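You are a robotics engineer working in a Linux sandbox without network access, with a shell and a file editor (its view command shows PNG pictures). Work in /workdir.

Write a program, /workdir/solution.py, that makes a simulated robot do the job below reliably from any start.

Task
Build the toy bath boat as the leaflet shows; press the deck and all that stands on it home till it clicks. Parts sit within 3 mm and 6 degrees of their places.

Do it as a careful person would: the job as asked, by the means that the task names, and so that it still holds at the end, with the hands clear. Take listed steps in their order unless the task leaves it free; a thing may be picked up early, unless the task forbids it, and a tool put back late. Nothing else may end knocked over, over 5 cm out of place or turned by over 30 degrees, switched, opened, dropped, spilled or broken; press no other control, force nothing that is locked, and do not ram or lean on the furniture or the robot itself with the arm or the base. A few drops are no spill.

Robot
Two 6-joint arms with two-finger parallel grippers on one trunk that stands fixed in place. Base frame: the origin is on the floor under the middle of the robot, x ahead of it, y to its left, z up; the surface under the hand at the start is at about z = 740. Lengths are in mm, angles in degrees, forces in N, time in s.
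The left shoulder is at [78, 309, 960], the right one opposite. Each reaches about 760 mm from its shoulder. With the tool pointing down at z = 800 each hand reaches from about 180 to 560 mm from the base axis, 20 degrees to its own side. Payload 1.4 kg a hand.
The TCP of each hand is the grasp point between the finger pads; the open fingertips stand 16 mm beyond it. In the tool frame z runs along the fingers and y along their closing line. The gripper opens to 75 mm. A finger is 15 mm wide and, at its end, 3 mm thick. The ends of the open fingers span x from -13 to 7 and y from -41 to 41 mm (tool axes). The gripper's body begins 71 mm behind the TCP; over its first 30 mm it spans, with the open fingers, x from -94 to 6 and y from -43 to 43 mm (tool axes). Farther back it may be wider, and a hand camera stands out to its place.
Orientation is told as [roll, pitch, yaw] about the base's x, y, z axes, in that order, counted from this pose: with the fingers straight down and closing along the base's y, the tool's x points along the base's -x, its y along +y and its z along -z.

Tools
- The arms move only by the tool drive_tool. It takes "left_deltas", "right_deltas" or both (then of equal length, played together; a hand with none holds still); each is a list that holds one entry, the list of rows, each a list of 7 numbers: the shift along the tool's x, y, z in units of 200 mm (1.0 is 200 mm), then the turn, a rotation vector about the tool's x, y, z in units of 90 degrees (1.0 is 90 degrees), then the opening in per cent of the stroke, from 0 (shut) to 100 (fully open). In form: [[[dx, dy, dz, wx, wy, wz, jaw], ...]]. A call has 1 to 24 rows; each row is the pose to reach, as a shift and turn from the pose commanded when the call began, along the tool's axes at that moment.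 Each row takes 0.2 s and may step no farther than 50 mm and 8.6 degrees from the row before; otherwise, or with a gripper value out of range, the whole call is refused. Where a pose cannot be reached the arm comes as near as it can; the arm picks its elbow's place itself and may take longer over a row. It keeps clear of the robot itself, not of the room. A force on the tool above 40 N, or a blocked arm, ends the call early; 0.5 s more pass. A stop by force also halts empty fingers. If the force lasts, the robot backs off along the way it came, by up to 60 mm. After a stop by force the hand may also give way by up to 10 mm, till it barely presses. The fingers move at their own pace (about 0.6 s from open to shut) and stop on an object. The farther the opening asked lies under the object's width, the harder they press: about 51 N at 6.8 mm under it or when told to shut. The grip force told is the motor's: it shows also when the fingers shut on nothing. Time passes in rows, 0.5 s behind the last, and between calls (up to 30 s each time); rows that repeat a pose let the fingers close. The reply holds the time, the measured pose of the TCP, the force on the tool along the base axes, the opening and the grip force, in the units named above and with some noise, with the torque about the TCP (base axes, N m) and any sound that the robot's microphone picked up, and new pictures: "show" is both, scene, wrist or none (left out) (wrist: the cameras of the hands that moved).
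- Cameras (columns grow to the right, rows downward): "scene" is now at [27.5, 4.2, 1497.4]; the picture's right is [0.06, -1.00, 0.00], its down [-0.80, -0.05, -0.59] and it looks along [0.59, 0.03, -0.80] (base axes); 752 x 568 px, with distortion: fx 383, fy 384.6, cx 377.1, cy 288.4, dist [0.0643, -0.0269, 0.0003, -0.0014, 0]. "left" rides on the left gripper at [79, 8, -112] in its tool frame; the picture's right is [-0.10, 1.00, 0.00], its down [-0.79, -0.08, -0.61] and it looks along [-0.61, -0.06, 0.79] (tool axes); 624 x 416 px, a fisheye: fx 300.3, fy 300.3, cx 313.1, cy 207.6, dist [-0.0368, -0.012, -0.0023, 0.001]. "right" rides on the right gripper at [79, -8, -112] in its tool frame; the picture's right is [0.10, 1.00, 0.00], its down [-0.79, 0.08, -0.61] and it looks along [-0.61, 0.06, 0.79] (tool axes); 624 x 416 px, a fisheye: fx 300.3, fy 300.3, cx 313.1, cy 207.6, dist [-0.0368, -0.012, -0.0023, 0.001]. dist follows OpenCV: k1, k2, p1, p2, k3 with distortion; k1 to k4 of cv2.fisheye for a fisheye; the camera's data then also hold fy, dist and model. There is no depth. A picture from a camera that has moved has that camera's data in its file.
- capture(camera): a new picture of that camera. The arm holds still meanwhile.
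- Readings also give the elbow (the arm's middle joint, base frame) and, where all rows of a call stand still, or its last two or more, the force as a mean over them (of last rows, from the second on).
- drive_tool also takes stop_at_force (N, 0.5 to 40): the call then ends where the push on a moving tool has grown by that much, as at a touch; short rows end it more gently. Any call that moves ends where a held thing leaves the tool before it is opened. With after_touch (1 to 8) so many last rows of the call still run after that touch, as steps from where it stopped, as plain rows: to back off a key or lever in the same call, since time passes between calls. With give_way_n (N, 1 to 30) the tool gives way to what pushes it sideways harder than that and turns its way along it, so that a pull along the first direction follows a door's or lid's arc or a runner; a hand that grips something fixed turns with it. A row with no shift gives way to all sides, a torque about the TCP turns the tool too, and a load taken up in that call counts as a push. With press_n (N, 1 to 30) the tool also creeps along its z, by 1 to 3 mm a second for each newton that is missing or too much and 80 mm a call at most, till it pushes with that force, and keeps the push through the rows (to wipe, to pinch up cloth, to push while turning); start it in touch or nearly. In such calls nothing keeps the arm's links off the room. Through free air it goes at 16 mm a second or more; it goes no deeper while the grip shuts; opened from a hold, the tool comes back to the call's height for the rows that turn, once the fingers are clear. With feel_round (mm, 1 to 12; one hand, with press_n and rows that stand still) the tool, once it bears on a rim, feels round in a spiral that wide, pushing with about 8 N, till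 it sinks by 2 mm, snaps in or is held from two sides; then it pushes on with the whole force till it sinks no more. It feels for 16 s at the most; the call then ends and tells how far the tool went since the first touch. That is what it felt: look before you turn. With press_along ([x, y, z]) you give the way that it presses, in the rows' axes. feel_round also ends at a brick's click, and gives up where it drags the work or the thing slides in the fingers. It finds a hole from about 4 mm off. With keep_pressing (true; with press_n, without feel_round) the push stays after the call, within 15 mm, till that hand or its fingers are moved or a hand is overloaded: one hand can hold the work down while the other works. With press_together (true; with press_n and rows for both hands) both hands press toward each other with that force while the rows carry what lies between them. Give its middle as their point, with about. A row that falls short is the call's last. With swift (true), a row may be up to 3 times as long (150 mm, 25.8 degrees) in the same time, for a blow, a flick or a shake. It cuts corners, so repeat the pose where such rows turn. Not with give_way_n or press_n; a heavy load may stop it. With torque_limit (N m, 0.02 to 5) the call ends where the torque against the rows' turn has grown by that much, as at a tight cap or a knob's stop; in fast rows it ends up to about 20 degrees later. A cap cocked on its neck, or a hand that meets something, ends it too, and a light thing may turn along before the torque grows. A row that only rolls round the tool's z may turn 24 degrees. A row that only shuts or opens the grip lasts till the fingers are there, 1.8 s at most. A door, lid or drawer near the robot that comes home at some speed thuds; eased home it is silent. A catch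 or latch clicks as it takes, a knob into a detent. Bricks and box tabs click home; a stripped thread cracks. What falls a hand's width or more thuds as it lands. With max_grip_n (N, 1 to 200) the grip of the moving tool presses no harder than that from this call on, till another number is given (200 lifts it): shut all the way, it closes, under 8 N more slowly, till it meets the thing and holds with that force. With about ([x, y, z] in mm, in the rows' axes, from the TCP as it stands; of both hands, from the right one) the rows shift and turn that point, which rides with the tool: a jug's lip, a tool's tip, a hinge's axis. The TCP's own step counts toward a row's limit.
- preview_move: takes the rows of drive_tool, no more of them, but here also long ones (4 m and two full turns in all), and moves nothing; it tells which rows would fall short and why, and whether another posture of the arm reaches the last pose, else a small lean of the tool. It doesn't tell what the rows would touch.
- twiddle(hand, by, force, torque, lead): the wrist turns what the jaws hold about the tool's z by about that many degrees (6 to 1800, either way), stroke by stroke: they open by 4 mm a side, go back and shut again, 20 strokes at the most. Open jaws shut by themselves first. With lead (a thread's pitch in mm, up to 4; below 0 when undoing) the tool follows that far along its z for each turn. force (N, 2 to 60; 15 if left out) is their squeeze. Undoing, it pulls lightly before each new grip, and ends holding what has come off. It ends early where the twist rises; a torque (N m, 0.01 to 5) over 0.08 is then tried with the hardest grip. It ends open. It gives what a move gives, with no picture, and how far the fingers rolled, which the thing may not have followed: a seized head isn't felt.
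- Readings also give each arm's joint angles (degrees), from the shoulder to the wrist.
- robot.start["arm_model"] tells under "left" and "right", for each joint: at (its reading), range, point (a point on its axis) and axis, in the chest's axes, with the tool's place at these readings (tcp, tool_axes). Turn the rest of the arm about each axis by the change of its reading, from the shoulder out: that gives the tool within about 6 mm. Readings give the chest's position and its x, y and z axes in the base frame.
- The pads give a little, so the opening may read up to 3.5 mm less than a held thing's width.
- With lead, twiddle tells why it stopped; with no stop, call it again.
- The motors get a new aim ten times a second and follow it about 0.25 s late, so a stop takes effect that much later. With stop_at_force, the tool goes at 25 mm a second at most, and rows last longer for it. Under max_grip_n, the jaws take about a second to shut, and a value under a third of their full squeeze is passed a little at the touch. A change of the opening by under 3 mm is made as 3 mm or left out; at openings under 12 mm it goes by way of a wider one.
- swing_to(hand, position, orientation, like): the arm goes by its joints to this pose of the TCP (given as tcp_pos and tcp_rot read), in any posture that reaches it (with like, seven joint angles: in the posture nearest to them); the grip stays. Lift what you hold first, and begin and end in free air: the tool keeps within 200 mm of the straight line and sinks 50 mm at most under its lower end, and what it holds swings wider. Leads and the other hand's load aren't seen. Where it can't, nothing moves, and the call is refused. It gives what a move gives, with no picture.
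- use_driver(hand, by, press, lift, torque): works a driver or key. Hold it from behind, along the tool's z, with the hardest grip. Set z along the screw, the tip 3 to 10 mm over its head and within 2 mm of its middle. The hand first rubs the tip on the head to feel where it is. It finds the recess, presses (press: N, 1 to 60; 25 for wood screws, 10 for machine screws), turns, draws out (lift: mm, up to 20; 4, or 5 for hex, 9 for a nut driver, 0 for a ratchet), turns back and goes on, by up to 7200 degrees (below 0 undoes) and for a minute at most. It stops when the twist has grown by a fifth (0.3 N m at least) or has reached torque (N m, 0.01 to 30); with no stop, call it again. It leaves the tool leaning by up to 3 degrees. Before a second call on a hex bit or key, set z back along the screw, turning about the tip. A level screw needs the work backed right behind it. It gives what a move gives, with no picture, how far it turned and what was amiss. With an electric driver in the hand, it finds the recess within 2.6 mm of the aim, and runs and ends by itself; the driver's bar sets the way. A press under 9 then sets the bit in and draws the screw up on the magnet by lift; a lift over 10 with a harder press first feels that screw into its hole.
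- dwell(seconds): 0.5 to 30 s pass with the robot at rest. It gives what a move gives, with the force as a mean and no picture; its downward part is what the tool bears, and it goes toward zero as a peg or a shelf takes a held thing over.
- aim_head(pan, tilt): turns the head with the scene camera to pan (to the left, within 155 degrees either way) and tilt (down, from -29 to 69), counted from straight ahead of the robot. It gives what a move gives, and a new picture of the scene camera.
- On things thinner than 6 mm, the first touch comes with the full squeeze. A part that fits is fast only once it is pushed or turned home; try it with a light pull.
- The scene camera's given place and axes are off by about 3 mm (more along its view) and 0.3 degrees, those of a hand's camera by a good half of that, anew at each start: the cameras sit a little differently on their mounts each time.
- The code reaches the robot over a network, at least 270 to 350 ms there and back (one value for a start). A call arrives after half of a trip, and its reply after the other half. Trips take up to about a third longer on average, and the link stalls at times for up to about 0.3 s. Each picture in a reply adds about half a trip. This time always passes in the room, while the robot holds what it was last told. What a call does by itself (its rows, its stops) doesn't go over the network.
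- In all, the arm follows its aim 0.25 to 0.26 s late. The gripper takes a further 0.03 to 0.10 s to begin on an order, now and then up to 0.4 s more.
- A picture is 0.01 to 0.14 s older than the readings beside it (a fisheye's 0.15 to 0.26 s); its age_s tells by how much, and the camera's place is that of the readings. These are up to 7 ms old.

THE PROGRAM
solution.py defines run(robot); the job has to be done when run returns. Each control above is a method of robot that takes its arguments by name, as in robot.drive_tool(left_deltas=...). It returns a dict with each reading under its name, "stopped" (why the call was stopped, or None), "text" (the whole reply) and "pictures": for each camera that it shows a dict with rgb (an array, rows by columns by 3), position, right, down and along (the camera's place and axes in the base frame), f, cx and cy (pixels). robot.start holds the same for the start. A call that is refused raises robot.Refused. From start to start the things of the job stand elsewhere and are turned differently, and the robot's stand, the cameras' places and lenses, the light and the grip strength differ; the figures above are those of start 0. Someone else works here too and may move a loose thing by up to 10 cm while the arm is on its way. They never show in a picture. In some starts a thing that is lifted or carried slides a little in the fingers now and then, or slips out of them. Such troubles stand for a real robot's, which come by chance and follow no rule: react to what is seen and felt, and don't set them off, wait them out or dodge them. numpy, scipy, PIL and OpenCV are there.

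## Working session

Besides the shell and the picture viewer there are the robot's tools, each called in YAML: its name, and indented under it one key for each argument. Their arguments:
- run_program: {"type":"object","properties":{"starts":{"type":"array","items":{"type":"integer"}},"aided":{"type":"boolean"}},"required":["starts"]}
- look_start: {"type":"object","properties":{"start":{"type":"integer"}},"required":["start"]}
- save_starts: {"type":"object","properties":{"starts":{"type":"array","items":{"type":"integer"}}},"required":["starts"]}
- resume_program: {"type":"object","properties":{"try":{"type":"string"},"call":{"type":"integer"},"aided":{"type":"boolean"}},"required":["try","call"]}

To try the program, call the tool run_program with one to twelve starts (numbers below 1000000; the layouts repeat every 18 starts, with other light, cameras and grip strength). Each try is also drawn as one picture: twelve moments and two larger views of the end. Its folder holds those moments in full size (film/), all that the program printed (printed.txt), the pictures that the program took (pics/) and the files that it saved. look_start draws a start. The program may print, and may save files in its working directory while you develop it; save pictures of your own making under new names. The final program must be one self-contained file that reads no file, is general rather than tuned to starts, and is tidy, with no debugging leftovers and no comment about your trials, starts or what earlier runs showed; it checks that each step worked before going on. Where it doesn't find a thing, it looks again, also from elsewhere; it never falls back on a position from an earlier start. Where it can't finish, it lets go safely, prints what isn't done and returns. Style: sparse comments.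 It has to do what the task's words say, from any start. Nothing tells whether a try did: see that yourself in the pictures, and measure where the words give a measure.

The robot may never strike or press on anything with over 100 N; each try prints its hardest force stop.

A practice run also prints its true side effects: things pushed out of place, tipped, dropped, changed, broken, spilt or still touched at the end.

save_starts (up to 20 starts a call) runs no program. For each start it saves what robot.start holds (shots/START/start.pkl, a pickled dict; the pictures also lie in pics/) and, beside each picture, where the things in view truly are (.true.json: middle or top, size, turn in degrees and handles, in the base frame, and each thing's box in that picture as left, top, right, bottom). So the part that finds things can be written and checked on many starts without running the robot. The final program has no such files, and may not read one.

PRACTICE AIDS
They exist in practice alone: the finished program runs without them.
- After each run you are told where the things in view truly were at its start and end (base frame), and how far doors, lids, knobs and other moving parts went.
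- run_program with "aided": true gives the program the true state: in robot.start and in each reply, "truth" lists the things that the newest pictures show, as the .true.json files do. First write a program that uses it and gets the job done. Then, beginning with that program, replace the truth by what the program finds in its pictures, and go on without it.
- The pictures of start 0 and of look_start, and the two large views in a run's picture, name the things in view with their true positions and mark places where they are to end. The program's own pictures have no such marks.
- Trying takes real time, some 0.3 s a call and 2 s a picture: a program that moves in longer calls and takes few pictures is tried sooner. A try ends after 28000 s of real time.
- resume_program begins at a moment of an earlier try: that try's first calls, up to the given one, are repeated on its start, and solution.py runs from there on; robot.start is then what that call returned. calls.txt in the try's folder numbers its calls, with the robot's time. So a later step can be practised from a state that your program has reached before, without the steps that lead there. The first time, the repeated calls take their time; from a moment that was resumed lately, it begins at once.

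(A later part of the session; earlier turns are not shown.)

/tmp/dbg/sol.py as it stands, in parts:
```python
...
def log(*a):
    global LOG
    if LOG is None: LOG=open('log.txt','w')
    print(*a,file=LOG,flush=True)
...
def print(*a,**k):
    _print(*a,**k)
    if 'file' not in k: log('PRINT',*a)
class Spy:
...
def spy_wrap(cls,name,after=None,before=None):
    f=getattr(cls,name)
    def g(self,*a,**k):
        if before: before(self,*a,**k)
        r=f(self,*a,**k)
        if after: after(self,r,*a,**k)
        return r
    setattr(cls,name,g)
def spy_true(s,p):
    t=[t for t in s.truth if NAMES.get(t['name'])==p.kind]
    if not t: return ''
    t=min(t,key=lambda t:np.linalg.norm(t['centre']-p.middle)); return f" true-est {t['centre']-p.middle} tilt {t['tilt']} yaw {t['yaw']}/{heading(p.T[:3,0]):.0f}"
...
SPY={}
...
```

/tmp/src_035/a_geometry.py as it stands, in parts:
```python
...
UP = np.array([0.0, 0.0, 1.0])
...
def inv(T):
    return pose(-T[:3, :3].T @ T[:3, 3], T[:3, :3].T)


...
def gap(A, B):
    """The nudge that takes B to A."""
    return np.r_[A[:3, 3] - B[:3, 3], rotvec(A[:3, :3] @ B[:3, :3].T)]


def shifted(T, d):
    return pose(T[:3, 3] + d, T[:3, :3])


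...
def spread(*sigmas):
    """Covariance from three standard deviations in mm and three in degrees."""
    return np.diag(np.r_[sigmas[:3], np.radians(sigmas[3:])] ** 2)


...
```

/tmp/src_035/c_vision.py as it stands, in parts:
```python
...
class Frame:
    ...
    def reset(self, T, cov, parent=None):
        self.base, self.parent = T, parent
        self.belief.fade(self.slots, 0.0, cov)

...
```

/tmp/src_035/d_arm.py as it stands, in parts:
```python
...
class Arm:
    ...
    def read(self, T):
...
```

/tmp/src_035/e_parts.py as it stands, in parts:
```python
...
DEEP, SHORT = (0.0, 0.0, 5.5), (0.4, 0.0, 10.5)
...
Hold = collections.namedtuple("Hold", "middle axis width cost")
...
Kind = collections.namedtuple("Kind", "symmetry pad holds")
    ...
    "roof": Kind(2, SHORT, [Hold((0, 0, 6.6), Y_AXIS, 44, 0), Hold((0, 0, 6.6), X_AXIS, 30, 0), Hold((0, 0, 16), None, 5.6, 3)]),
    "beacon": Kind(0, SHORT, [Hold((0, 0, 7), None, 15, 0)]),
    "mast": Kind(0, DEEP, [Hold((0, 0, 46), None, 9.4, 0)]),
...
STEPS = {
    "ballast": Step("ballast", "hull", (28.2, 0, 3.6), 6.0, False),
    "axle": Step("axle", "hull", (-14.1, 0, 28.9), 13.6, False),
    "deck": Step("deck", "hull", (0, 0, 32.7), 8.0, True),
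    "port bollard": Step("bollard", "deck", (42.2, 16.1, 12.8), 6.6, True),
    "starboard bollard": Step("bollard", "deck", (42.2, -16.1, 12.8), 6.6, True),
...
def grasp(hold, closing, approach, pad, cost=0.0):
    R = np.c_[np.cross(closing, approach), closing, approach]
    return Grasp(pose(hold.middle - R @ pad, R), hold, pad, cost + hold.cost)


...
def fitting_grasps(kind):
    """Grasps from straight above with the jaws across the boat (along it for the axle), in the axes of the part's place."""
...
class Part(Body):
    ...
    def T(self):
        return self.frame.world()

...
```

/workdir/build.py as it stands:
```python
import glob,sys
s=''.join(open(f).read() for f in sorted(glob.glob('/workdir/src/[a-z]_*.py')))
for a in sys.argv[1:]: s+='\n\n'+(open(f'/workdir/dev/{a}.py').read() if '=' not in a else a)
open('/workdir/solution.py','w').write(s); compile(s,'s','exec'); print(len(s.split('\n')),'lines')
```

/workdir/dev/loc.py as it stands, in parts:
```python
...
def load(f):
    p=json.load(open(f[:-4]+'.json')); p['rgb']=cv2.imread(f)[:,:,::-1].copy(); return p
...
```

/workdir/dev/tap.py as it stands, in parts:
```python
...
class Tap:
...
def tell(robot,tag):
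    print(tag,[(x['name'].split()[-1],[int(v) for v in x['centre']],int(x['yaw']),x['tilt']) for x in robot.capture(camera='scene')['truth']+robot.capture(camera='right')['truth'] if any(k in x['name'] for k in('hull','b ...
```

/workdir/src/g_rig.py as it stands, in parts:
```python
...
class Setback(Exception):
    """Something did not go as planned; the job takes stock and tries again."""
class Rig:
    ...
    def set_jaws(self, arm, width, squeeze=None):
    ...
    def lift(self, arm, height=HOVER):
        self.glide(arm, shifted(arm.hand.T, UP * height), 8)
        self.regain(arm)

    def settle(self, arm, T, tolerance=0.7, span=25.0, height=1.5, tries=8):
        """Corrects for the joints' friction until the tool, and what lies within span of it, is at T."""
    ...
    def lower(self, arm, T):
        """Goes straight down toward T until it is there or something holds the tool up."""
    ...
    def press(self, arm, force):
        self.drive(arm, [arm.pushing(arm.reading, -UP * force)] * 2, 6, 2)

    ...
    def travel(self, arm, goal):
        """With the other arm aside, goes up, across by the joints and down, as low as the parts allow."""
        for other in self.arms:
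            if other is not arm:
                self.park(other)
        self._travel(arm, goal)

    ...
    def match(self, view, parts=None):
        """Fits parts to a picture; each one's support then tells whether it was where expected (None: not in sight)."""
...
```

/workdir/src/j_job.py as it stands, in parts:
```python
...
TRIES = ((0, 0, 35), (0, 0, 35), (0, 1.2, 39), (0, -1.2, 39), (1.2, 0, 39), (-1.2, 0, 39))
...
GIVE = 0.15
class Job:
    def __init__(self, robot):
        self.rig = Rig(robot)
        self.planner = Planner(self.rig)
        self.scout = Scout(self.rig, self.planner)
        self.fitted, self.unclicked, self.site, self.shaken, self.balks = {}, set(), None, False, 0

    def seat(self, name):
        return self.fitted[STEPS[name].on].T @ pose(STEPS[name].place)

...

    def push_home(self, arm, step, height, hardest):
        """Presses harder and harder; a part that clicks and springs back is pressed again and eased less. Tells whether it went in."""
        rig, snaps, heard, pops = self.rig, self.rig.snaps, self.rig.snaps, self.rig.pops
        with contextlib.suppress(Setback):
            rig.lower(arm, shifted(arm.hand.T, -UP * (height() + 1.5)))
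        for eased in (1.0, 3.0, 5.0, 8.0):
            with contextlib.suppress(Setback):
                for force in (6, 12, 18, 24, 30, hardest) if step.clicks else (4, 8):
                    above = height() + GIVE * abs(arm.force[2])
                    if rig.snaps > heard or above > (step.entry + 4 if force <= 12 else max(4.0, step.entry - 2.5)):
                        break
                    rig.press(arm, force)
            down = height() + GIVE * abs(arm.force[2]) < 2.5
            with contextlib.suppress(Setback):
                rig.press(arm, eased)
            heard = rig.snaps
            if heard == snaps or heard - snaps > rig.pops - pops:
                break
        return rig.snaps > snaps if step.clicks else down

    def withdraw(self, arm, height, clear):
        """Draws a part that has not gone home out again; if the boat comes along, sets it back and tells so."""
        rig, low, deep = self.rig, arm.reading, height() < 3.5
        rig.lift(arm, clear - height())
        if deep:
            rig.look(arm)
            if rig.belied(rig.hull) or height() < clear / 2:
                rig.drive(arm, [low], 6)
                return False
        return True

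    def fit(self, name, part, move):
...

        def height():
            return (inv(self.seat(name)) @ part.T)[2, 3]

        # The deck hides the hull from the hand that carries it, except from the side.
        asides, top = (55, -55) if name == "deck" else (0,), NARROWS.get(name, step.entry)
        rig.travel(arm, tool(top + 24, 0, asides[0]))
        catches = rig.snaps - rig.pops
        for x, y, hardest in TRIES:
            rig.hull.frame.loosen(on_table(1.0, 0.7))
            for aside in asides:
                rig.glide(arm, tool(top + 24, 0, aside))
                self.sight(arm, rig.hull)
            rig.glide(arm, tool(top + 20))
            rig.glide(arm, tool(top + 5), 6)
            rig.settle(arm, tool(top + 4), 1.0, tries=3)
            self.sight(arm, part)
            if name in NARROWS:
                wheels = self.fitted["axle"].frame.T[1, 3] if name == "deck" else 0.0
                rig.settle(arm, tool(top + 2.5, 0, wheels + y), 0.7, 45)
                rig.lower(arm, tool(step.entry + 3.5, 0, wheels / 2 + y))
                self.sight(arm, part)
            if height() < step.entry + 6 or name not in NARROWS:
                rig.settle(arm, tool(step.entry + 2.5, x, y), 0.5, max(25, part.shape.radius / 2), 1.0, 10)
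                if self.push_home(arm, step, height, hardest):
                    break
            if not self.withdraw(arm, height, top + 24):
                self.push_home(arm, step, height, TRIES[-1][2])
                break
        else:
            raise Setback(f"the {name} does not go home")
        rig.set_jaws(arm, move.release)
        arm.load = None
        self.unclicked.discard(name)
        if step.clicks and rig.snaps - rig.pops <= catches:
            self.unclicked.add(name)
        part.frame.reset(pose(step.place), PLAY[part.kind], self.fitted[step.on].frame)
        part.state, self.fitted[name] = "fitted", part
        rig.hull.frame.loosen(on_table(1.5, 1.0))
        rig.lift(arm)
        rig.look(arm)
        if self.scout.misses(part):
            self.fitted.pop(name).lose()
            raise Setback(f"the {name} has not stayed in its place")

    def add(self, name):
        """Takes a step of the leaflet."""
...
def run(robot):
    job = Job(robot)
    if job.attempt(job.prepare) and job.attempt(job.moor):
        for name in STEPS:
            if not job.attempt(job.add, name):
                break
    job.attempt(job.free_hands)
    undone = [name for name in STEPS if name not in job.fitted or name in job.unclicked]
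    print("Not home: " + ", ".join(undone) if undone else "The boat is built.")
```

```bash
cd /workdir; ls runs/*/log.txt | wc -l; python - <<'EOF'
import glob,re,collections
res=collections.defaultdict(list)
for f in sorted(glob.glob('runs/0[1-3]*/log.txt')):
    if '/012_' in f: continue
    name=None; last=None; held=None
    for l in open(f):
        if l.startswith('FIT'): name=l[4:].strip(); presses=[]; snap=False
        if ' held [' in l: held=l.split(' held [')[1].split(']')[0]
        if name and l.startswith('   !!') and 'snap' in l: snap=True
        m=re.match(r'  press \d+ (\S+) F\[(.*?)\] .*at\[(.*?)\]',l)
        if name and m:
            if snap is True: res[name].append((float(m.group(1)),held,f.split('/')[1])); snap='done'
        if l.startswith('DONE'): name=None
for k,v in res.items():
    print(k,len(v),sorted(collections.Counter(x[0] for x in v).items()))
for k in ('beacon','port bollard','starboard bollard'):
    print(k,sorted((round(float(x[1].split()[2]),1),x[0]) for x in res[k]))
EOF
```

```text
64
deck 46 [(12.0, 2), (18.0, 11), (24.0, 27), (30.0, 6)]
port bollard 46 [(1.0, 2), (6.0, 8), (12.0, 24), (18.0, 12)]
starboard bollard 42 [(1.0, 4), (6.0, 2), (12.0, 22), (18.0, 13), (24.0, 1)]
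cabin 39 [(18.0, 15), (24.0, 17), (30.0, 7)]
aft stack 39 [(6.0, 1), (12.0, 2), (18.0, 22), (24.0, 10), (30.0, 4)]
fore stack 38 [(6.0, 2), (12.0, 4), (18.0, 12), (24.0, 14), (30.0, 6)]
wheelhouse 38 [(6.0, 3), (12.0, 3), (18.0, 9), (24.0, 18), (30.0, 5)]
roof 40 [(1.0, 4), (12.0, 3), (18.0, 17), (24.0, 13), (30.0, 3)]
beacon 38 [(1.0, 2), (6.0, 4), (12.0, 19), (18.0, 13)]
mast 38 [(12.0, 1), (18.0, 9), (24.0, 22), (30.0, 6)]
pennant 38 [(1.0, 8), (12.0, 25), (18.0, 5)]
beacon [(-0.9, 12.0), (-0.9, 12.0), (-0.7, 12.0), (-0.6, 6.0), (-0.5, 18.0), (-0.4, 12.0), (-0.4, 12.0), (-0.3, 18.0), (-0.2, 12.0), (-0.2, 12.0), (-0.2, 12.0), (-0.2, 18.0), (-0.1, 18.0), (-0.1, 18.0), (-0.1, 18.0), (0.0, 12.0), (-0.0, 12.0), (0.0, 12.0), (0.0, 18.0), (0.1, 6.0), (0.1, 12.0), (0.1, 12.0), (0.1, 18.0), (0.1, 18.0), (0.2, 1.0), (0.2, 1.0), (0.2, 12.0), (0.2, 18.0), (0.3, 6.0), (0.3, 12.0), (0.3, 12.0), (0.4, 6.0), (0.4, 12.0), (0.4, 12.0), (0.5, 18.0), (0.6, 12.0), (0.6, 18.0), (0.8, 18.0)]
port bollard [(-1.2, 12.0), (-1.1, 12.0), (-1.1, 18.0), (-0.9, 1.0), (-0.9, 6.0), (-0.9, 12.0), (-0.8, 12.0), (-0.6, 12.0), (-0.6, 12.0), (-0.6, 18.0), (-0.6, 18.0), (-0.6, 18.0), (-0.6, 18.0), (-0.5, 18.0), (-0.4, 6.0), (-0.4, 6.0), (-0.4, 6.0), (-0.4, 12.0), (-0.4, 18.0), (-0.3, 6.0), (-0.3, 12.0), (-0.2, 6.0), (-0.2, 12.0), (-0.2, 12.0), (-0.1, 12.0), (-0.1, 12.0), (-0.1, 18.0), (0.1, 12.0), (0.1, 12.0), (0.1, 18.0), (0.2, 6.0), (0.2, 18.0), (0.4, 12.0), (0.4, 12.0), (0.4, 18.0), (0.4, 18.0), (0.5, 12.0), (0.5, 12.0), (0.5, 12.0), (0.6, 1.0), (0.6, 12.0), (0.7, 12.0), (0.8, 12.0), (0.8, 12.0), (0.9, 6.0), (2.7, 12.0)]
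starboard bollard [(-1.5, 12.0), (-1.4, 12.0), (-1.3, 12.0), (-1.2, 12.0), (-1.2, 12.0), (-1.1, 1.0), (-1.1, 12.0), (-1.0, 18.0), (-0.9, 18.0), (-0.8, 12.0), (-0.8, 18.0), (-0.7, 12.0), (-0.7, 12.0), (-0.6, 1.0), (-0.6, 18.0), (-0.5, 6.0), (-0.5, 12.0), (-0.5, 12.0), (-0.5, 12.0), (-0.5, 18.0), (-0.5, 18.0), (-0.4, 12.0), (-0.4, 12.0), (-0.4, 18.0), (-0.3, 12.0), (-0.2, 12.0), (-0.2, 12.0), (-0.2, 18.0), (-0.2, 18.0), (-0.1, 12.0), (-0.0, 1.0), (0.0, 18.0), (0.2, 18.0), (0.3, 12.0), (0.4, 6.0), (0.4, 12.0), (0.6, 18.0), (0.6, 18.0), (0.7, 12.0), (0.8, 1.0), (0.9, 24.0), (1.5, 12.0)]
```

```bash
cd /workdir; cat runs/0[1-3]*/log.txt | grep -o "heard: [^']*" | sort | uniq -c; grep -B6 -A6 "pop" runs/0[1-3]*/log.txt | cut -c1-230 | head -70; sed -n '/^class Frame/,/^class Body/p' src/*.py | head -60
```

```text
    440 heard: snap
      2 heard: snap, pop
      1 heard: thud
runs/018_start7/log.txt-  settle 926 miss 0.3
runs/018_start7/log.txt-  lower 935 left 3.6 F[-2.  -1.8  4.7] lead[  0.3   0.6 -11.6] at[ 0.5 -0.1  2.  -0.1  0.1 -0.1]
runs/018_start7/log.txt-  press 936 6 F[-0.5 -0.9  5.8] lead[ -3.5  -6.2 -14.6] at[ 0.1  1.   1.6 -0.   0.1  0. ]
runs/018_start7/log.txt-  press 937 12 F[ 0.8  0.8 11.8] lead[ -6.7 -14.  -27.7] at[ 0.2  2.  -0.   0.1  0.   0. ]
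runs/018_start7/log.txt-  press 938 18 F[-1.4 -0.4 17.6] lead[-10.4 -22.2 -42. ] at[ 0.3  2.7 -1.2  0.1 -0.1  0.2]
runs/018_start7/log.txt-  press 939 24 F[-0.6  1.1 22.8] lead[-14.5 -31.  -55.4] at[ 0.4  2.8 -2.2  0.2 -0.1  0.2]
runs/018_start7/log.txt:   !! call 940 None ['heard: snap, pop']
runs/018_start7/log.txt-  press 940 30 F[-0.6  0.8 27.1] lead[-17.6 -38.7 -64.7] at[ 2.2  4.4 -6.6  0.6 -0.5  0.4]
runs/018_start7/log.txt-   !! call 941 None ['heard: snap']
runs/018_start7/log.txt-  press 941 1.0 F[2.7 1.8 4.9] lead[-2.6 -3.7 -9.1] at[-0.1  1.4 -0.2 -0.5  0.2  0.5]
runs/018_start7/log.txt-MOVED bollard by 32 call 944 to [280. -20. 794.] tilt 0
runs/018_start7/log.txt-MOVED bollard by 32 call 944 to [280.  12. 794.] tilt 0
runs/018_start7/log.txt-MOVED stack by 24 call 944 to [343.  -4. 834.] tilt 0
--
runs/022_start61/log.txt-  look 934 hand roof*=0.8  held [ 0.6  0.   0.5 -0.   0.8 -0.1] sd[0.2 0.1 0.3 0.4 0.5 0.3] true-est [-1.2  2.5 -0.6] tilt 1 yaw -178.0/1
runs/022_start61/log.txt-  settle 936 miss 0.4
runs/022_start61/log.txt-  lower 944 left 1.7 F[1.9 1.8 5.1] lead[-1.1 -2.1 -9.7] at[-0.7  0.2  0.1 -0.   0.  -0.4]
runs/022_start61/log.txt-  press 945 6 F[ 0.  -0.5  5.6] lead[ -1.9  -6.6 -15. ] at[-0.5  0.3 -0.5  0.2 -0.  -0.4]
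runs/022_start61/log.txt-  press 946 12 F[ 2.   0.4 11.7] lead[ -4.1 -13.6 -29.9] at[-0.1  0.5 -1.3  0.3 -0.1 -0.3]
runs/022_start61/log.txt-  press 947 18 F[ 1.9  1.1 17.8] lead[ -6.8 -21.2 -44.3] at[ 0.5  0.6 -2.5  0.5 -0.2 -0.1]
runs/022_start61/log.txt:   !! call 948 None ['heard: snap, pop']
runs/022_start61/log.txt-  press 948 24 F[-0.6 -1.  22.5] lead[ -9.9 -28.9 -57.6] at[ 0.8  0.4 -4.7  0.5 -0.2  0. ]
runs/022_start61/log.txt-   !! call 949 None ['heard: snap']
runs/022_start61/log.txt-  press 949 1.0 F[-2.1 -2.7  3.4] lead[-1.  -2.1 -6.2] at[ 0.  -0.7 -1.2  0.1 -0.3  0. ]
runs/022_start61/log.txt-  look 952 hand  
runs/022_start61/log.txt-DONE roof support 0.9327208441085971  true-est [-0.8  2.7 -1.3] tilt 0 yaw -179.0/-179 hull  true-est [-0.3  2.4 -1. ] tilt 0 yaw -178.0/-179
runs/022_start61/log.txt-STEP beacon call 952 t 1504.8
class Frame:
    """A pose in its parent's axes: a base pose, nudged by its share of the belief."""

    def __init__(self, base, parent=None, belief=None, slots=None):
        self.base, self.parent, self.belief, self.slots, self.gain = base, parent, belief, slots, np.eye(6)
        self._known = None

    @property
    def T(self):
        if not self.belief:
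            return self.base
        d = self.gain @ self.belief.x[self.slots]
        key = d.tobytes() + self.base.tobytes()
        if not self._known or self._known[0] != key:
            self._known = key, nudge(self.base, d)
        return self._known[1]

    def world(self):
        return self.T if self.parent is None else self.parent.world() @ self.T

    def chain(self):
        return [self] + (self.parent.chain() if self.parent else [])

    def reset(self, T, cov, parent=None):
        self.base, self.parent = T, parent
        self.belief.fade(self.slots, 0.0, cov)

    def loosen(self, cov):
        self.belief.fade(self.slots, 1.0, cov)

    def cov(self):
        return self.gain @ self.belief.P[self.slots, self.slots] @ self.gain.T


class Body:
```

```bash
cd /workdir; python - <<'EOF'
p='src/j_job.py'; s=open(p).read()
def rep(a,b):
    global s
    assert s.count(a)==1,a
    s=s.replace(a,b)
a=s.index('    def push_home('); b=s.index('    def withdraw(')
s=s[:a]+'''    def push_home(self, arm, step, height, hardest):
        """Presses harder and harder, until a click at the most; tells whether the part went down."""
        rig, snaps = self.rig, self.rig.snaps
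        with contextlib.suppress(Setback):
            rig.lower(arm, shifted(arm.hand.T, -UP * (max(height(), 0) + 1.5)))
            for force in (6, 12, 18, 24, 30, hardest) if step.clicks else (4, 8):
                above = height() + GIVE * abs(arm.force[2])
                if rig.snaps > snaps or above > (step.entry + 4 if force <= 12 else max(4.0, step.entry - 2.5)):
                    break
                rig.press(arm, force)
        down = height() + GIVE * abs(arm.force[2]) < 2.5
        with contextlib.suppress(Setback):
            rig.press(arm, 1.0)
        return down or rig.snaps > snaps

    def regrip(self, arm, opening):
        """Lets a part right itself in its place, and takes it higher up, where the fingertips bear on nothing."""
        rig, part, there = self.rig, arm.load, arm.load.T
        higher = shifted(arm.hand.T, UP * (2.5 + part.grasp.T[2, 3] - inv(part.frame.T)[2, 3]))
        rig.set_jaws(arm, opening)
        with contextlib.suppress(Setback):
            rig.settle(arm, higher, 0.8, height=0.8)
        rig.set_jaws(arm, 0.0)
        part.frame.reset(inv(arm.hand.T) @ there, spread(1.5, 0.3, 1.5, 0.7, 2, 0.7), arm.hand)

'''+s[b:]
rep('''        def height():
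            return (inv(self.seat(name)) @ part.T)[2, 3]

''','''        def height():
            return (inv(self.seat(name)) @ part.T)[2, 3]

        def unclicked():
            return step.clicks and rig.snaps - rig.pops <= catches

        def goes_home(hardest):
            for again in (False, True, True):
                if again:
                    self.regrip(arm, move.release)
                if not self.push_home(arm, step, height, hardest):
                    return False
                if not unclicked():
                    return True
            return False

''')
rep('''                if self.push_home(arm, step, height, hardest):
                    break
''','''                if goes_home(hardest):
                    break
''')
rep('''                self.push_home(arm, step, height, TRIES[-1][2])
                break
''','''                goes_home(TRIES[-1][2])
                break
''')
rep('''        self.unclicked.discard(name)
        if step.clicks and rig.snaps - rig.pops <= catches:
            self.unclicked.add(name)
''','''        self.unclicked[name] = unclicked()
''')
rep("{}, set(), None, False, 0","{}, {}, None, False, 0")
rep("or name in job.unclicked]","or job.unclicked[name]]")
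open(p,'w').write(s)
p='src/e_parts.py'; s=open(p).read()
rep('"beacon": Kind(0, SHORT, [Hold((0, 0, 7), None, 15, 0)])','"beacon": Kind(0, SHORT, [Hold((0, 0, 8.3), None, 15, 0)])')
open(p,'w').write(s)
EOF
sed -n '/    def push_home/,/    def add/p' src/j_job.py
```

```text
    def push_home(self, arm, step, height, hardest):
        """Presses harder and harder, until a click at the most; tells whether the part went down."""
        rig, snaps = self.rig, self.rig.snaps
        with contextlib.suppress(Setback):
            rig.lower(arm, shifted(arm.hand.T, -UP * (max(height(), 0) + 1.5)))
            for force in (6, 12, 18, 24, 30, hardest) if step.clicks else (4, 8):
                above = height() + GIVE * abs(arm.force[2])
                if rig.snaps > snaps or above > (step.entry + 4 if force <= 12 else max(4.0, step.entry - 2.5)):
                    break
                rig.press(arm, force)
        down = height() + GIVE * abs(arm.force[2]) < 2.5
        with contextlib.suppress(Setback):
            rig.press(arm, 1.0)
        return down or rig.snaps > snaps

    def regrip(self, arm, opening):
        """Lets a part right itself in its place, and takes it higher up, where the fingertips bear on nothing."""
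        rig, part, there = self.rig, arm.load, arm.load.T
        higher = shifted(arm.hand.T, UP * (2.5 + part.grasp.T[2, 3] - inv(part.frame.T)[2, 3]))
        rig.set_jaws(arm, opening)
        with contextlib.suppress(Setback):
            rig.settle(arm, higher, 0.8, height=0.8)
        rig.set_jaws(arm, 0.0)
        part.frame.reset(inv(arm.hand.T) @ there, spread(1.5, 0.3, 1.5, 0.7, 2, 0.7), arm.hand)

    def withdraw(self, arm, height, clear):
        """Draws a part that has not gone home out again; if the boat comes along, sets it back and tells so."""
        rig, low, deep = self.rig, arm.reading, height() < 3.5
        rig.lift(arm, clear - height())
        if deep:
            rig.look(arm)
            if rig.belied(rig.hull) or height() < clear / 2:
                rig.drive(arm, [low], 6)
                return False
        return True

    def fit(self, name, part, move):
        rig, arm, step = self.rig, move.arm, STEPS[name]
        alike = inv(self.seat(name)) @ move.goal

        def tool(height, x=0.0, y=0.0):
            return self.seat(name) @ pose((x, y, height)) @ alike @ inv(part.frame.T)

        def height():
            return (inv(self.seat(name)) @ part.T)[2, 3]

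        def unclicked():
            return step.clicks and rig.snaps - rig.pops <= catches

        def goes_home(hardest):
            for again in (False, True, True):
                if again:
                    self.regrip(arm, move.release)
                if not self.push_home(arm, step, height, hardest):
                    return False
                if not unclicked():
                    return True
            return False

        # The deck hides the hull from the hand that carries it, except from the side.
        asides, top = (55, -55) if name == "deck" else (0,), NARROWS.get(name, step.entry)
        rig.travel(arm, tool(top + 24, 0, asides[0]))
        catches = rig.snaps - rig.pops
        for x, y, hardest in TRIES:
            rig.hull.frame.loosen(on_table(1.0, 0.7))
            for aside in asides:
                rig.glide(arm, tool(top + 24, 0, aside))
                self.sight(arm, rig.hull)
            rig.glide(arm, tool(top + 20))
            rig.glide(arm, tool(top + 5), 6)
            rig.settle(arm, tool(top + 4), 1.0, tries=3)
            self.sight(arm, part)
            if name in NARROWS:
                wheels = self.fitted["axle"].frame.T[1, 3] if name == "deck" else 0.0
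                rig.settle(arm, tool(top + 2.5, 0, wheels + y), 0.7, 45)
                rig.lower(arm, tool(step.entry + 3.5, 0, wheels / 2 + y))
                self.sight(arm, part)
            if height() < step.entry + 6 or name not in NARROWS:
                rig.settle(arm, tool(step.entry + 2.5, x, y), 0.5, max(25, part.shape.radius / 2), 1.0, 10)
                if goes_home(hardest):
                    break
            if not self.withdraw(arm, height, top + 24):
                goes_home(TRIES[-1][2])
                break
        else:
            raise Setback(f"the {name} does not go home")
        rig.set_jaws(arm, move.release)
        arm.load = None
        self.unclicked[name] = unclicked()
        part.frame.reset(pose(step.place), PLAY[part.kind], self.fitted[step.on].frame)
        part.state, self.fitted[name] = "fitted", part
        rig.hull.frame.loosen(on_table(1.5, 1.0))
        rig.lift(arm)
        rig.look(arm)
        if self.scout.misses(part):
            self.fitted.pop(name).lose()
            raise Setback(f"the {name} has not stayed in its place")

    def add(self, name):
```

```bash
cd /workdir; cat > dev/exp10.py <<'EOF'
def run(robot):
    t=Tap(robot); job=Job(t); rig=job.rig; arm=rig.arms[1]; arm.jaw=0.0
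    part=[p for p in rig.parts if p.kind=='beacon'][0]; g=fitting_grasps('beacon')[0]
    part.grasp=g; part.state='held'; arm.load=part; part.frame.reset(inv(g.T),spread(1,1,1,1,1,1),arm.hand); z0=part.T[2,3]
    tell(robot,'start'); print(arm.reading[:3,3])
    job.regrip(arm,26); tell(robot,'regripped'); print(arm.reading[:3,3],arm.width,inv(part.frame.T)[:3,3],g.T[:3,3])
    print('down',job.push_home(arm,STEPS['beacon'],lambda:part.T[2,3]-z0+.5,35),rig.snaps,rig.pops); tell(robot,'pressed')
    rig.set_jaws(arm,26); rig.lift(arm); tell(robot,'end'); print(rig.snaps,rig.pops)
EOF
python build.py tap exp10
```

```text
2182 lines
```

resume_program:
  try: "035_start90003"
  call: 1086
  aided: true

```text
start 90003: the program ran to its end; ended at 1938 s after 33 calls; force stops 0; side effects: none; picture: runs/041_start90003/film.png
truly, at the start (base frame, mm): red boat hull middle [353.0, 207.0, 760.0], turned -160.0 degrees; steel ballast block middle [507.0, 556.0, 749.0], turned 69.0 degrees; green paddle axle middle [508.0, 414.0, 765.0], turned -129.0 degrees; orange life ring middle [680.0, 62.0, 744.0], turned 81.0 degrees; orange life ring middle [425.0, 493.0, 744.0], turned 93.0 degrees; beige boat deck middle [515.0, 73.0, 757.0], turned -96.0 degrees; black bollard middle [566.0, 228.0, 748.0], turned 45.0 degrees; black bollard middle [439.0, 308.0, 748.0], turned 149.0 degrees; white cabin middle [405.0, -8.0, 758.0], turned -80.0 degrees; blue wheelhouse middle [503.0, -111.0, 753.0], turned 85.0 degrees; red roof middle [624.0, 195.0, 749.0], turned 91.0 degrees; green beacon middle [581.0, -264.0, 749.0], turned -166.0 degrees; white mast middle [608.0, -76.0, 795.0], turned -81.0 degrees; blue pennant middle [470.0, -245.0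, 744.0], turned -74.0 degrees; yellow smokestack middle [758.0, 71.0, 749.0], turned 42.0 degrees; yellow smokestack middle [425.0, -124.0, 749.0], turned 16.0 degrees
truly, at the end (base frame, mm): red boat hull middle [335.0, -8.0, 760.0], turned 177.0 degrees; green paddle axle middle [349.0, -9.0, 769.0], turned 177.0 degrees; orange life ring middle [414.0, -13.0, 800.0], turned -161.0 degrees; beige boat deck middle [335.0, -8.0, 790.0], turned 177.0 degrees; black bollard middle [294.0, 10.0, 794.0], turned -55.0 degrees; black bollard middle [292.0, -22.0, 794.0], turned -121.0 degrees; white cabin middle [352.0, -9.0, 804.0], turned 177.0 degrees; blue wheelhouse middle [328.0, -8.0, 830.0], turned 176.0 degrees; red roof middle [328.0, -8.0, 850.0], turned -3.0 degrees; green beacon middle [328.0, -8.0, 860.0], turned 89.0 degrees; white mast middle [608.0, -76.0, 795.0], turned -81.0 degrees; blue pennant middle [470.0, -245.0, 744.0], turned -74.0 degrees; yellow smokestack middle [356.0, -9.0, 834.0], turned -26.0 degrees; yellow smokestack middle [380.0, -11.0, 834.0], turned -166.0 degrees; peg board middle [614.0, -116.0, 750.0], turned -81.0 degrees
start [('hull', [334, -8, 760], 177, 0), ('deck', [334, -8, 790], 177, 0), ('cabin', [352, -9, 804], 177, 0), ('wheelhouse', [328, -7, 830], 176, 0), ('roof', [328, -7, 850], -3, 0), ('beacon', [328, -7, 861], 89, 1)]
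[325.9  -4.3 870.8]
   drive_tool 1902.2 [326.6, -4.5, 870.6] [-0.2, 0.3, 0.7] 25.9 None ['heard: snap']
regripped [('hull', [334, -8, 760], 177, 0), ('deck', [334, -8, 790], 177, 0), ('cabin', [352, -9, 804], 177, 0), ('wheelhouse', [328, -8, 830], 176, 0), ('roof', [328, -8, 850], -3, 0), ('beacon', [328, -8, 860], 89, 0)]
[325.1  -4.3 873.1] 14.1 [ 0.5  0.  21.1] [-0.4  0.  18.8]
down True 1 0
pressed [('hull', [335, -8, 760], 177, 0), ('deck', [335, -8, 790], 177, 0), ('cabin', [352, -9, 804], 177, 0), ('wheelhouse', [328, -8, 830], 176, 0), ('roof', [328, -8, 850], -3, 0), ('beacon', [328, -8, 860], 89, 0)]
end [('hull', [335, -8, 760], 177, 0), ('deck', [335, -8, 790], 177, 0), ('cabin', [352, -9, 804], 177, 0), ('wheelhouse', [328, -8, 830], 176, 0), ('roof', [328, -8, 850], -3, 0), ('beacon', [328, -8, 860], 89, 0)]
1 0
```

```bash
cd /workdir; python - <<'EOF'
p='src/j_job.py'; s=open(p).read()
def rep(a,b):
    global s
    assert s.count(a)==1,a
    s=s.replace(a,b)
rep('''            for again in (False, True, True):
                if again:
                    self.regrip(arm, move.release)
                if not self.push_home(arm, step, height, hardest):
                    return False
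                if not unclicked():
''','''            for last in (False, False, True):
                if not self.push_home(arm, step, height, hardest):
                    return False
                if unclicked() and not last:
                    self.regrip(arm, move.release)
                if not unclicked():
''')
open(p,'w').write(s)
EOF
cat > dev/exp11.py <<'EOF'
_note=Rig.note; FAKE={'balks':0}
def note2(self,reply):
    s=self.snaps; _note(self,reply); name=SPY.get('name')
    if self.snaps>s and name in('port bollard','mast','beacon'): self.snaps=s; log('SWALLOWED snap',name)
    elif self.snaps>s and name in('deck','roof','pennant') and name not in FAKE: FAKE[name]=1; self.pops+=1; log('FAKE pop',name)
Rig.note=note2
_regrip=Job.regrip
def regrip2(self,arm,opening):
    _regrip(self,arm,opening); name=SPY['name']
    log('REGRIP',name,self.rig.robot.n,'width',arm.width,'in hand',gap(arm.load.frame.T,inv(arm.load.grasp.T))[:3])
    if FAKE.get(name)==1: FAKE[name]=2; self.rig.snaps+=1; log('FAKE snap',name)
Job.regrip=regrip2
spy_wrap(Job,'withdraw',lambda job,r,arm,height,clear:log('WITHDRAW',SPY['name'],job.rig.robot.n,r,round(height(),1),job.rig.hull.support,spy_true(job.rig.robot,job.rig.hull)))
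_put=Job.put
def put2(self,part,move,wary=True):
    if part.kind!='hull' and FAKE['balks']<3:
        FAKE['balks']+=1; self.rig.travel(move.arm,shifted(move.goal,UP*45)@inv(part.frame.T)); raise Setback('fake balk')
    return _put(self,part,move,wary)
Job.put=put2
EOF
python build.py spy exp11
```

```text
2284 lines
```

run_program:
  starts: [90003,5,13,16]
  aided: true

```text
start 90003: the program ran to its end; ended at 2801 s after 1701 calls; force stops 3, the hardest at 42 N; side effects: none; picture: runs/042_start90003/film.png
truly, at the start (base frame, mm): red boat hull middle [353.0, 207.0, 760.0], turned -160.0 degrees; steel ballast block middle [507.0, 556.0, 749.0], turned 69.0 degrees; green paddle axle middle [508.0, 414.0, 765.0], turned -129.0 degrees; orange life ring middle [680.0, 62.0, 744.0], turned 81.0 degrees; orange life ring middle [425.0, 493.0, 744.0], turned 93.0 degrees; beige boat deck middle [515.0, 73.0, 757.0], turned -96.0 degrees; black bollard middle [566.0, 228.0, 748.0], turned 45.0 degrees; black bollard middle [439.0, 308.0, 748.0], turned 149.0 degrees; white cabin middle [405.0, -8.0, 758.0], turned -80.0 degrees; blue wheelhouse middle [503.0, -111.0, 753.0], turned 85.0 degrees; red roof middle [624.0, 195.0, 749.0], turned 91.0 degrees; green beacon middle [581.0, -264.0, 749.0], turned -166.0 degrees; white mast middle [608.0, -76.0, 795.0], turned -81.0 degrees; blue pennant middle [470.0, -245.0, 744.0], turned -74.0 degrees; yellow smokestack middle [758.0, 71.0, 749.0], turned 42.0 degrees; yellow smokestack middle [425.0, -124.0, 749.0], turned 16.0 degrees
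truly, at the end (base frame, mm): red boat hull middle [326.0, 26.0, 760.0], turned -171.0 degrees; green paddle axle middle [341.0, 28.0, 769.0], turned -171.0 degrees; orange life ring middle [404.0, 38.0, 800.0], turned -162.0 degrees; beige boat deck middle [326.0, 26.0, 790.0], turned -171.0 degrees; black bollard middle [283.0, 35.0, 794.0], turned -43.0 degrees; black bollard middle [288.0, 4.0, 794.0], turned -116.0 degrees; white cabin middle [343.0, 29.0, 804.0], turned -171.0 degrees; blue wheelhouse middle [320.0, 25.0, 830.0], turned -172.0 degrees; red roof middle [320.0, 25.0, 850.0], turned 8.0 degrees; green beacon middle [320.0, 25.0, 860.0], turned 106.0 degrees; white mast middle [255.0, 15.0, 831.0], turned -85.0 degrees; blue pennant middle [269.0, 17.0, 877.0], turned -171.0 degrees; yellow smokestack middle [347.0, 29.0, 834.0], turned -88.0 degrees; yellow smokestack middle [371.0, 33.0, 834.0], turned -179.0 degrees
Setback: fake balk
Setback: fake balk
Setback: fake balk
Setback: something is in the left hand's way
Setback: the beacon is not where it was
Setback: the pennant does not go home
Not home: port bollard, beacon, mast

start 5: the program ran to its end; ended at 2397 s after 1395 calls; force stops 2, the hardest at 43 N; side effects: none; picture: runs/042_start5/film.png
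truly, at the start (base frame, mm): red boat hull middle [675.0, -60.0, 760.0], turned -48.0 degrees; steel ballast block middle [509.0, -48.0, 749.0], turned -10.0 degrees; green paddle axle middle [378.0, 288.0, 765.0], turned 15.0 degrees; orange life ring middle [525.0, 152.0, 744.0], turned -10.0 degrees; orange life ring middle [554.0, 225.0, 744.0], turned 102.0 degrees; beige boat deck middle [412.0, -9.0, 757.0], turned -93.0 degrees; black bollard middle [468.0, 159.0, 748.0], turned -146.0 degrees; black bollard middle [563.0, 67.0, 748.0], turned 133.0 degrees; white cabin middle [426.0, -235.0, 758.0], turned -151.0 degrees; blue wheelhouse middle [445.0, -397.0, 753.0], turned -69.0 degrees; red roof middle [496.0, -110.0, 749.0], turned -68.0 degrees; green beacon middle [534.0, -253.0, 749.0], turned 53.0 degrees; white mast middle [688.0, -269.0, 795.0], turned -101.0 degrees; blue pennant middle [528.0, -434.0, 744.0], turned -10.0 degrees; yellow smokestack middle [613.0, -195.0, 749.0], turned -40.0 degrees; yellow smokestack middle [523.0, -338.0, 749.0], turned 86.0 degrees
truly, at the end (base frame, mm): red boat hull middle [322.0, -2.0, 760.0], turned 177.0 degrees; green paddle axle middle [336.0, -4.0, 769.0], turned -3.0 degrees; orange life ring middle [402.0, -7.0, 800.0], turned -114.0 degrees; beige boat deck middle [322.0, -2.0, 790.0], turned 177.0 degrees; black bollard middle [280.0, -16.0, 794.0], turned -34.0 degrees; black bollard middle [281.0, 16.0, 794.0], turned -39.0 degrees; white cabin middle [339.0, -3.0, 804.0], turned 177.0 degrees; blue wheelhouse middle [315.0, -2.0, 830.0], turned 177.0 degrees; red roof middle [315.0, -2.0, 850.0], turned -3.0 degrees; green beacon middle [315.0, -2.0, 860.0], turned 144.0 degrees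; white mast middle [688.0, -269.0, 795.0], turned -101.0 degrees; blue pennant middle [528.0, -434.0, 744.0], turned -10.0 degrees; yellow smokestack middle [367.0, -5.0, 834.0], turned -167.0 degrees; yellow smokestack middle [343.0, -4.0, 834.0], turned -176.0 degrees
Setback: fake balk
Setback: fake balk
Setback: fake balk
Setback: the right arm stopped: stopped in row 1 (right hand): the held thing left the tool; the commanded pose is now the measured one
Setback: no beacon is in sight
Setback: no beacon is in sight
Setback: no beacon is in sight
Setback: no beacon is in sight
Setback: no beacon is in sight
Not home: port bollard, beacon, mast, pennant

start 13: the program ran to its end; ended at 2409 s after 1486 calls; force stops 3, the hardest at 43 N; side effects: none; picture: runs/042_start13/film.png
truly, at the start (base frame, mm): red boat hull middle [425.0, -68.0, 760.0], turned -90.0 degrees; steel ballast block middle [416.0, 95.0, 749.0], turned 146.0 degrees; green paddle axle middle [505.0, 184.0, 765.0], turned -85.0 degrees; orange life ring middle [392.0, 255.0, 744.0], turned 131.0 degrees; orange life ring middle [293.0, -77.0, 744.0], turned 90.0 degrees; beige boat deck middle [500.0, -53.0, 757.0], turned -90.0 degrees; black bollard middle [341.0, 402.0, 748.0], turned -159.0 degrees; black bollard middle [318.0, 58.0, 748.0], turned 10.0 degrees; white cabin middle [278.0, -171.0, 758.0], turned -98.0 degrees; blue wheelhouse middle [383.0, -210.0, 753.0], turned 12.0 degrees; red roof middle [590.0, -452.0, 749.0], turned -86.0 degrees; green beacon middle [215.0, -129.0, 749.0], turned 130.0 degrees; white mast middle [498.0, -296.0, 795.0], turned -77.0 degrees; blue pennant middle [616.0, -80.0, 744.0], turned -51.0 degrees;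 yellow smokestack middle [586.0, 67.0, 749.0], turned -49.0 degrees; yellow smokestack middle [399.0, -317.0, 749.0], turned -147.0 degrees
truly, at the end (base frame, mm): red boat hull middle [333.0, -13.0, 760.0], turned -178.0 degrees; green paddle axle middle [347.0, -12.0, 769.0], turned -178.0 degrees; orange life ring middle [412.0, -10.0, 800.0], turned -79.0 degrees; orange life ring middle [412.0, -10.0, 791.0], turned 80.0 degrees; beige boat deck middle [333.0, -13.0, 790.0], turned -178.0 degrees; black bollard middle [291.0, 1.0, 794.0], turned -126.0 degrees; black bollard middle [292.0, -31.0, 794.0], turned 95.0 degrees; white cabin middle [350.0, -13.0, 804.0], turned -178.0 degrees; blue wheelhouse middle [326.0, -13.0, 830.0], turned -179.0 degrees; red roof middle [326.0, -13.0, 850.0], turned 1.0 degrees; green beacon middle [326.0, -13.0, 860.0], turned 80.0 degrees; white mast middle [261.0, -16.0, 831.0], turned -161.0 degrees; blue pennant middle [275.0, -15.0, 877.0], turned -178.0 degrees; yellow smokestack middle [378.0, -12.0, 834.0], turned -163.0 degrees; yellow smokestack middle [354.0, -13.0, 834.0], turned -38.0 degrees; peg board middle [506.0, -335.0, 750.0], turned -77.0 degrees
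Setback: fake balk
Setback: fake balk
Setback: fake balk
Setback: the hull is not where it was
Not home: port bollard, beacon, mast

start 16: the program ran to its end; ended at 2476 s after 1559 calls; force stops 3, the hardest at 41 N; side effects: none; picture: runs/042_start16/film.png
truly, at the start (base frame, mm): red boat hull middle [325.0, -160.0, 760.0], turned -173.0 degrees; steel ballast block middle [575.0, 248.0, 749.0], turned 6.0 degrees; green paddle axle middle [404.0, 377.0, 765.0], turned 19.0 degrees; orange life ring middle [290.0, 177.0, 744.0], turned -161.0 degrees; orange life ring middle [405.0, 257.0, 744.0], turned 144.0 degrees; beige boat deck middle [483.0, 34.0, 757.0], turned -157.0 degrees; black bollard middle [303.0, 282.0, 748.0], turned 63.0 degrees; black bollard middle [346.0, 186.0, 748.0], turned 95.0 degrees; white cabin middle [303.0, 42.0, 758.0], turned -108.0 degrees; blue wheelhouse middle [631.0, -240.0, 753.0], turned -80.0 degrees; red roof middle [608.0, -103.0, 749.0], turned -98.0 degrees; green beacon middle [500.0, -91.0, 749.0], turned 76.0 degrees; white mast middle [550.0, -190.0, 795.0], turned -90.0 degrees; blue pennant middle [440.0, -296.0, 744.0], turned 56.0 degrees; yellow smokestack middle [211.0, -264.0, 749.0], turned -40.0 degrees; yellow smokestack middle [297.0, -69.0, 749.0], turned -136.0 degrees
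truly, at the end (base frame, mm): red boat hull middle [299.0, -4.0, 760.0], turned -180.0 degrees; green paddle axle middle [313.0, -5.0, 769.0], turned -179.0 degrees; orange life ring middle [378.0, -3.0, 791.0], turned -86.0 degrees; orange life ring middle [378.0, -4.0, 800.0], turned -71.0 degrees; beige boat deck middle [299.0, -4.0, 790.0], turned -179.0 degrees; black bollard middle [257.0, 11.0, 794.0], turned 61.0 degrees; black bollard middle [258.0, -21.0, 794.0], turned 169.0 degrees; white cabin middle [317.0, -4.0, 805.0], turned -179.0 degrees; blue wheelhouse middle [293.0, -4.0, 831.0], turned -179.0 degrees; red roof middle [293.0, -4.0, 851.0], turned -179.0 degrees; green beacon middle [293.0, -4.0, 862.0], turned 151.0 degrees; white mast middle [228.0, -5.0, 831.0], turned 3.0 degrees; blue pennant middle [241.0, -5.0, 877.0], turned -179.0 degrees; yellow smokestack middle [345.0, -3.0, 835.0], turned -170.0 degrees; yellow smokestack middle [321.0, -4.0, 835.0], turned 151.0 degrees
Setback: fake balk
Setback: fake balk
Setback: fake balk
Setback: the bollard is not where it was
Setback: the hull is not where it was
Not home: port bollard, beacon, mast
```

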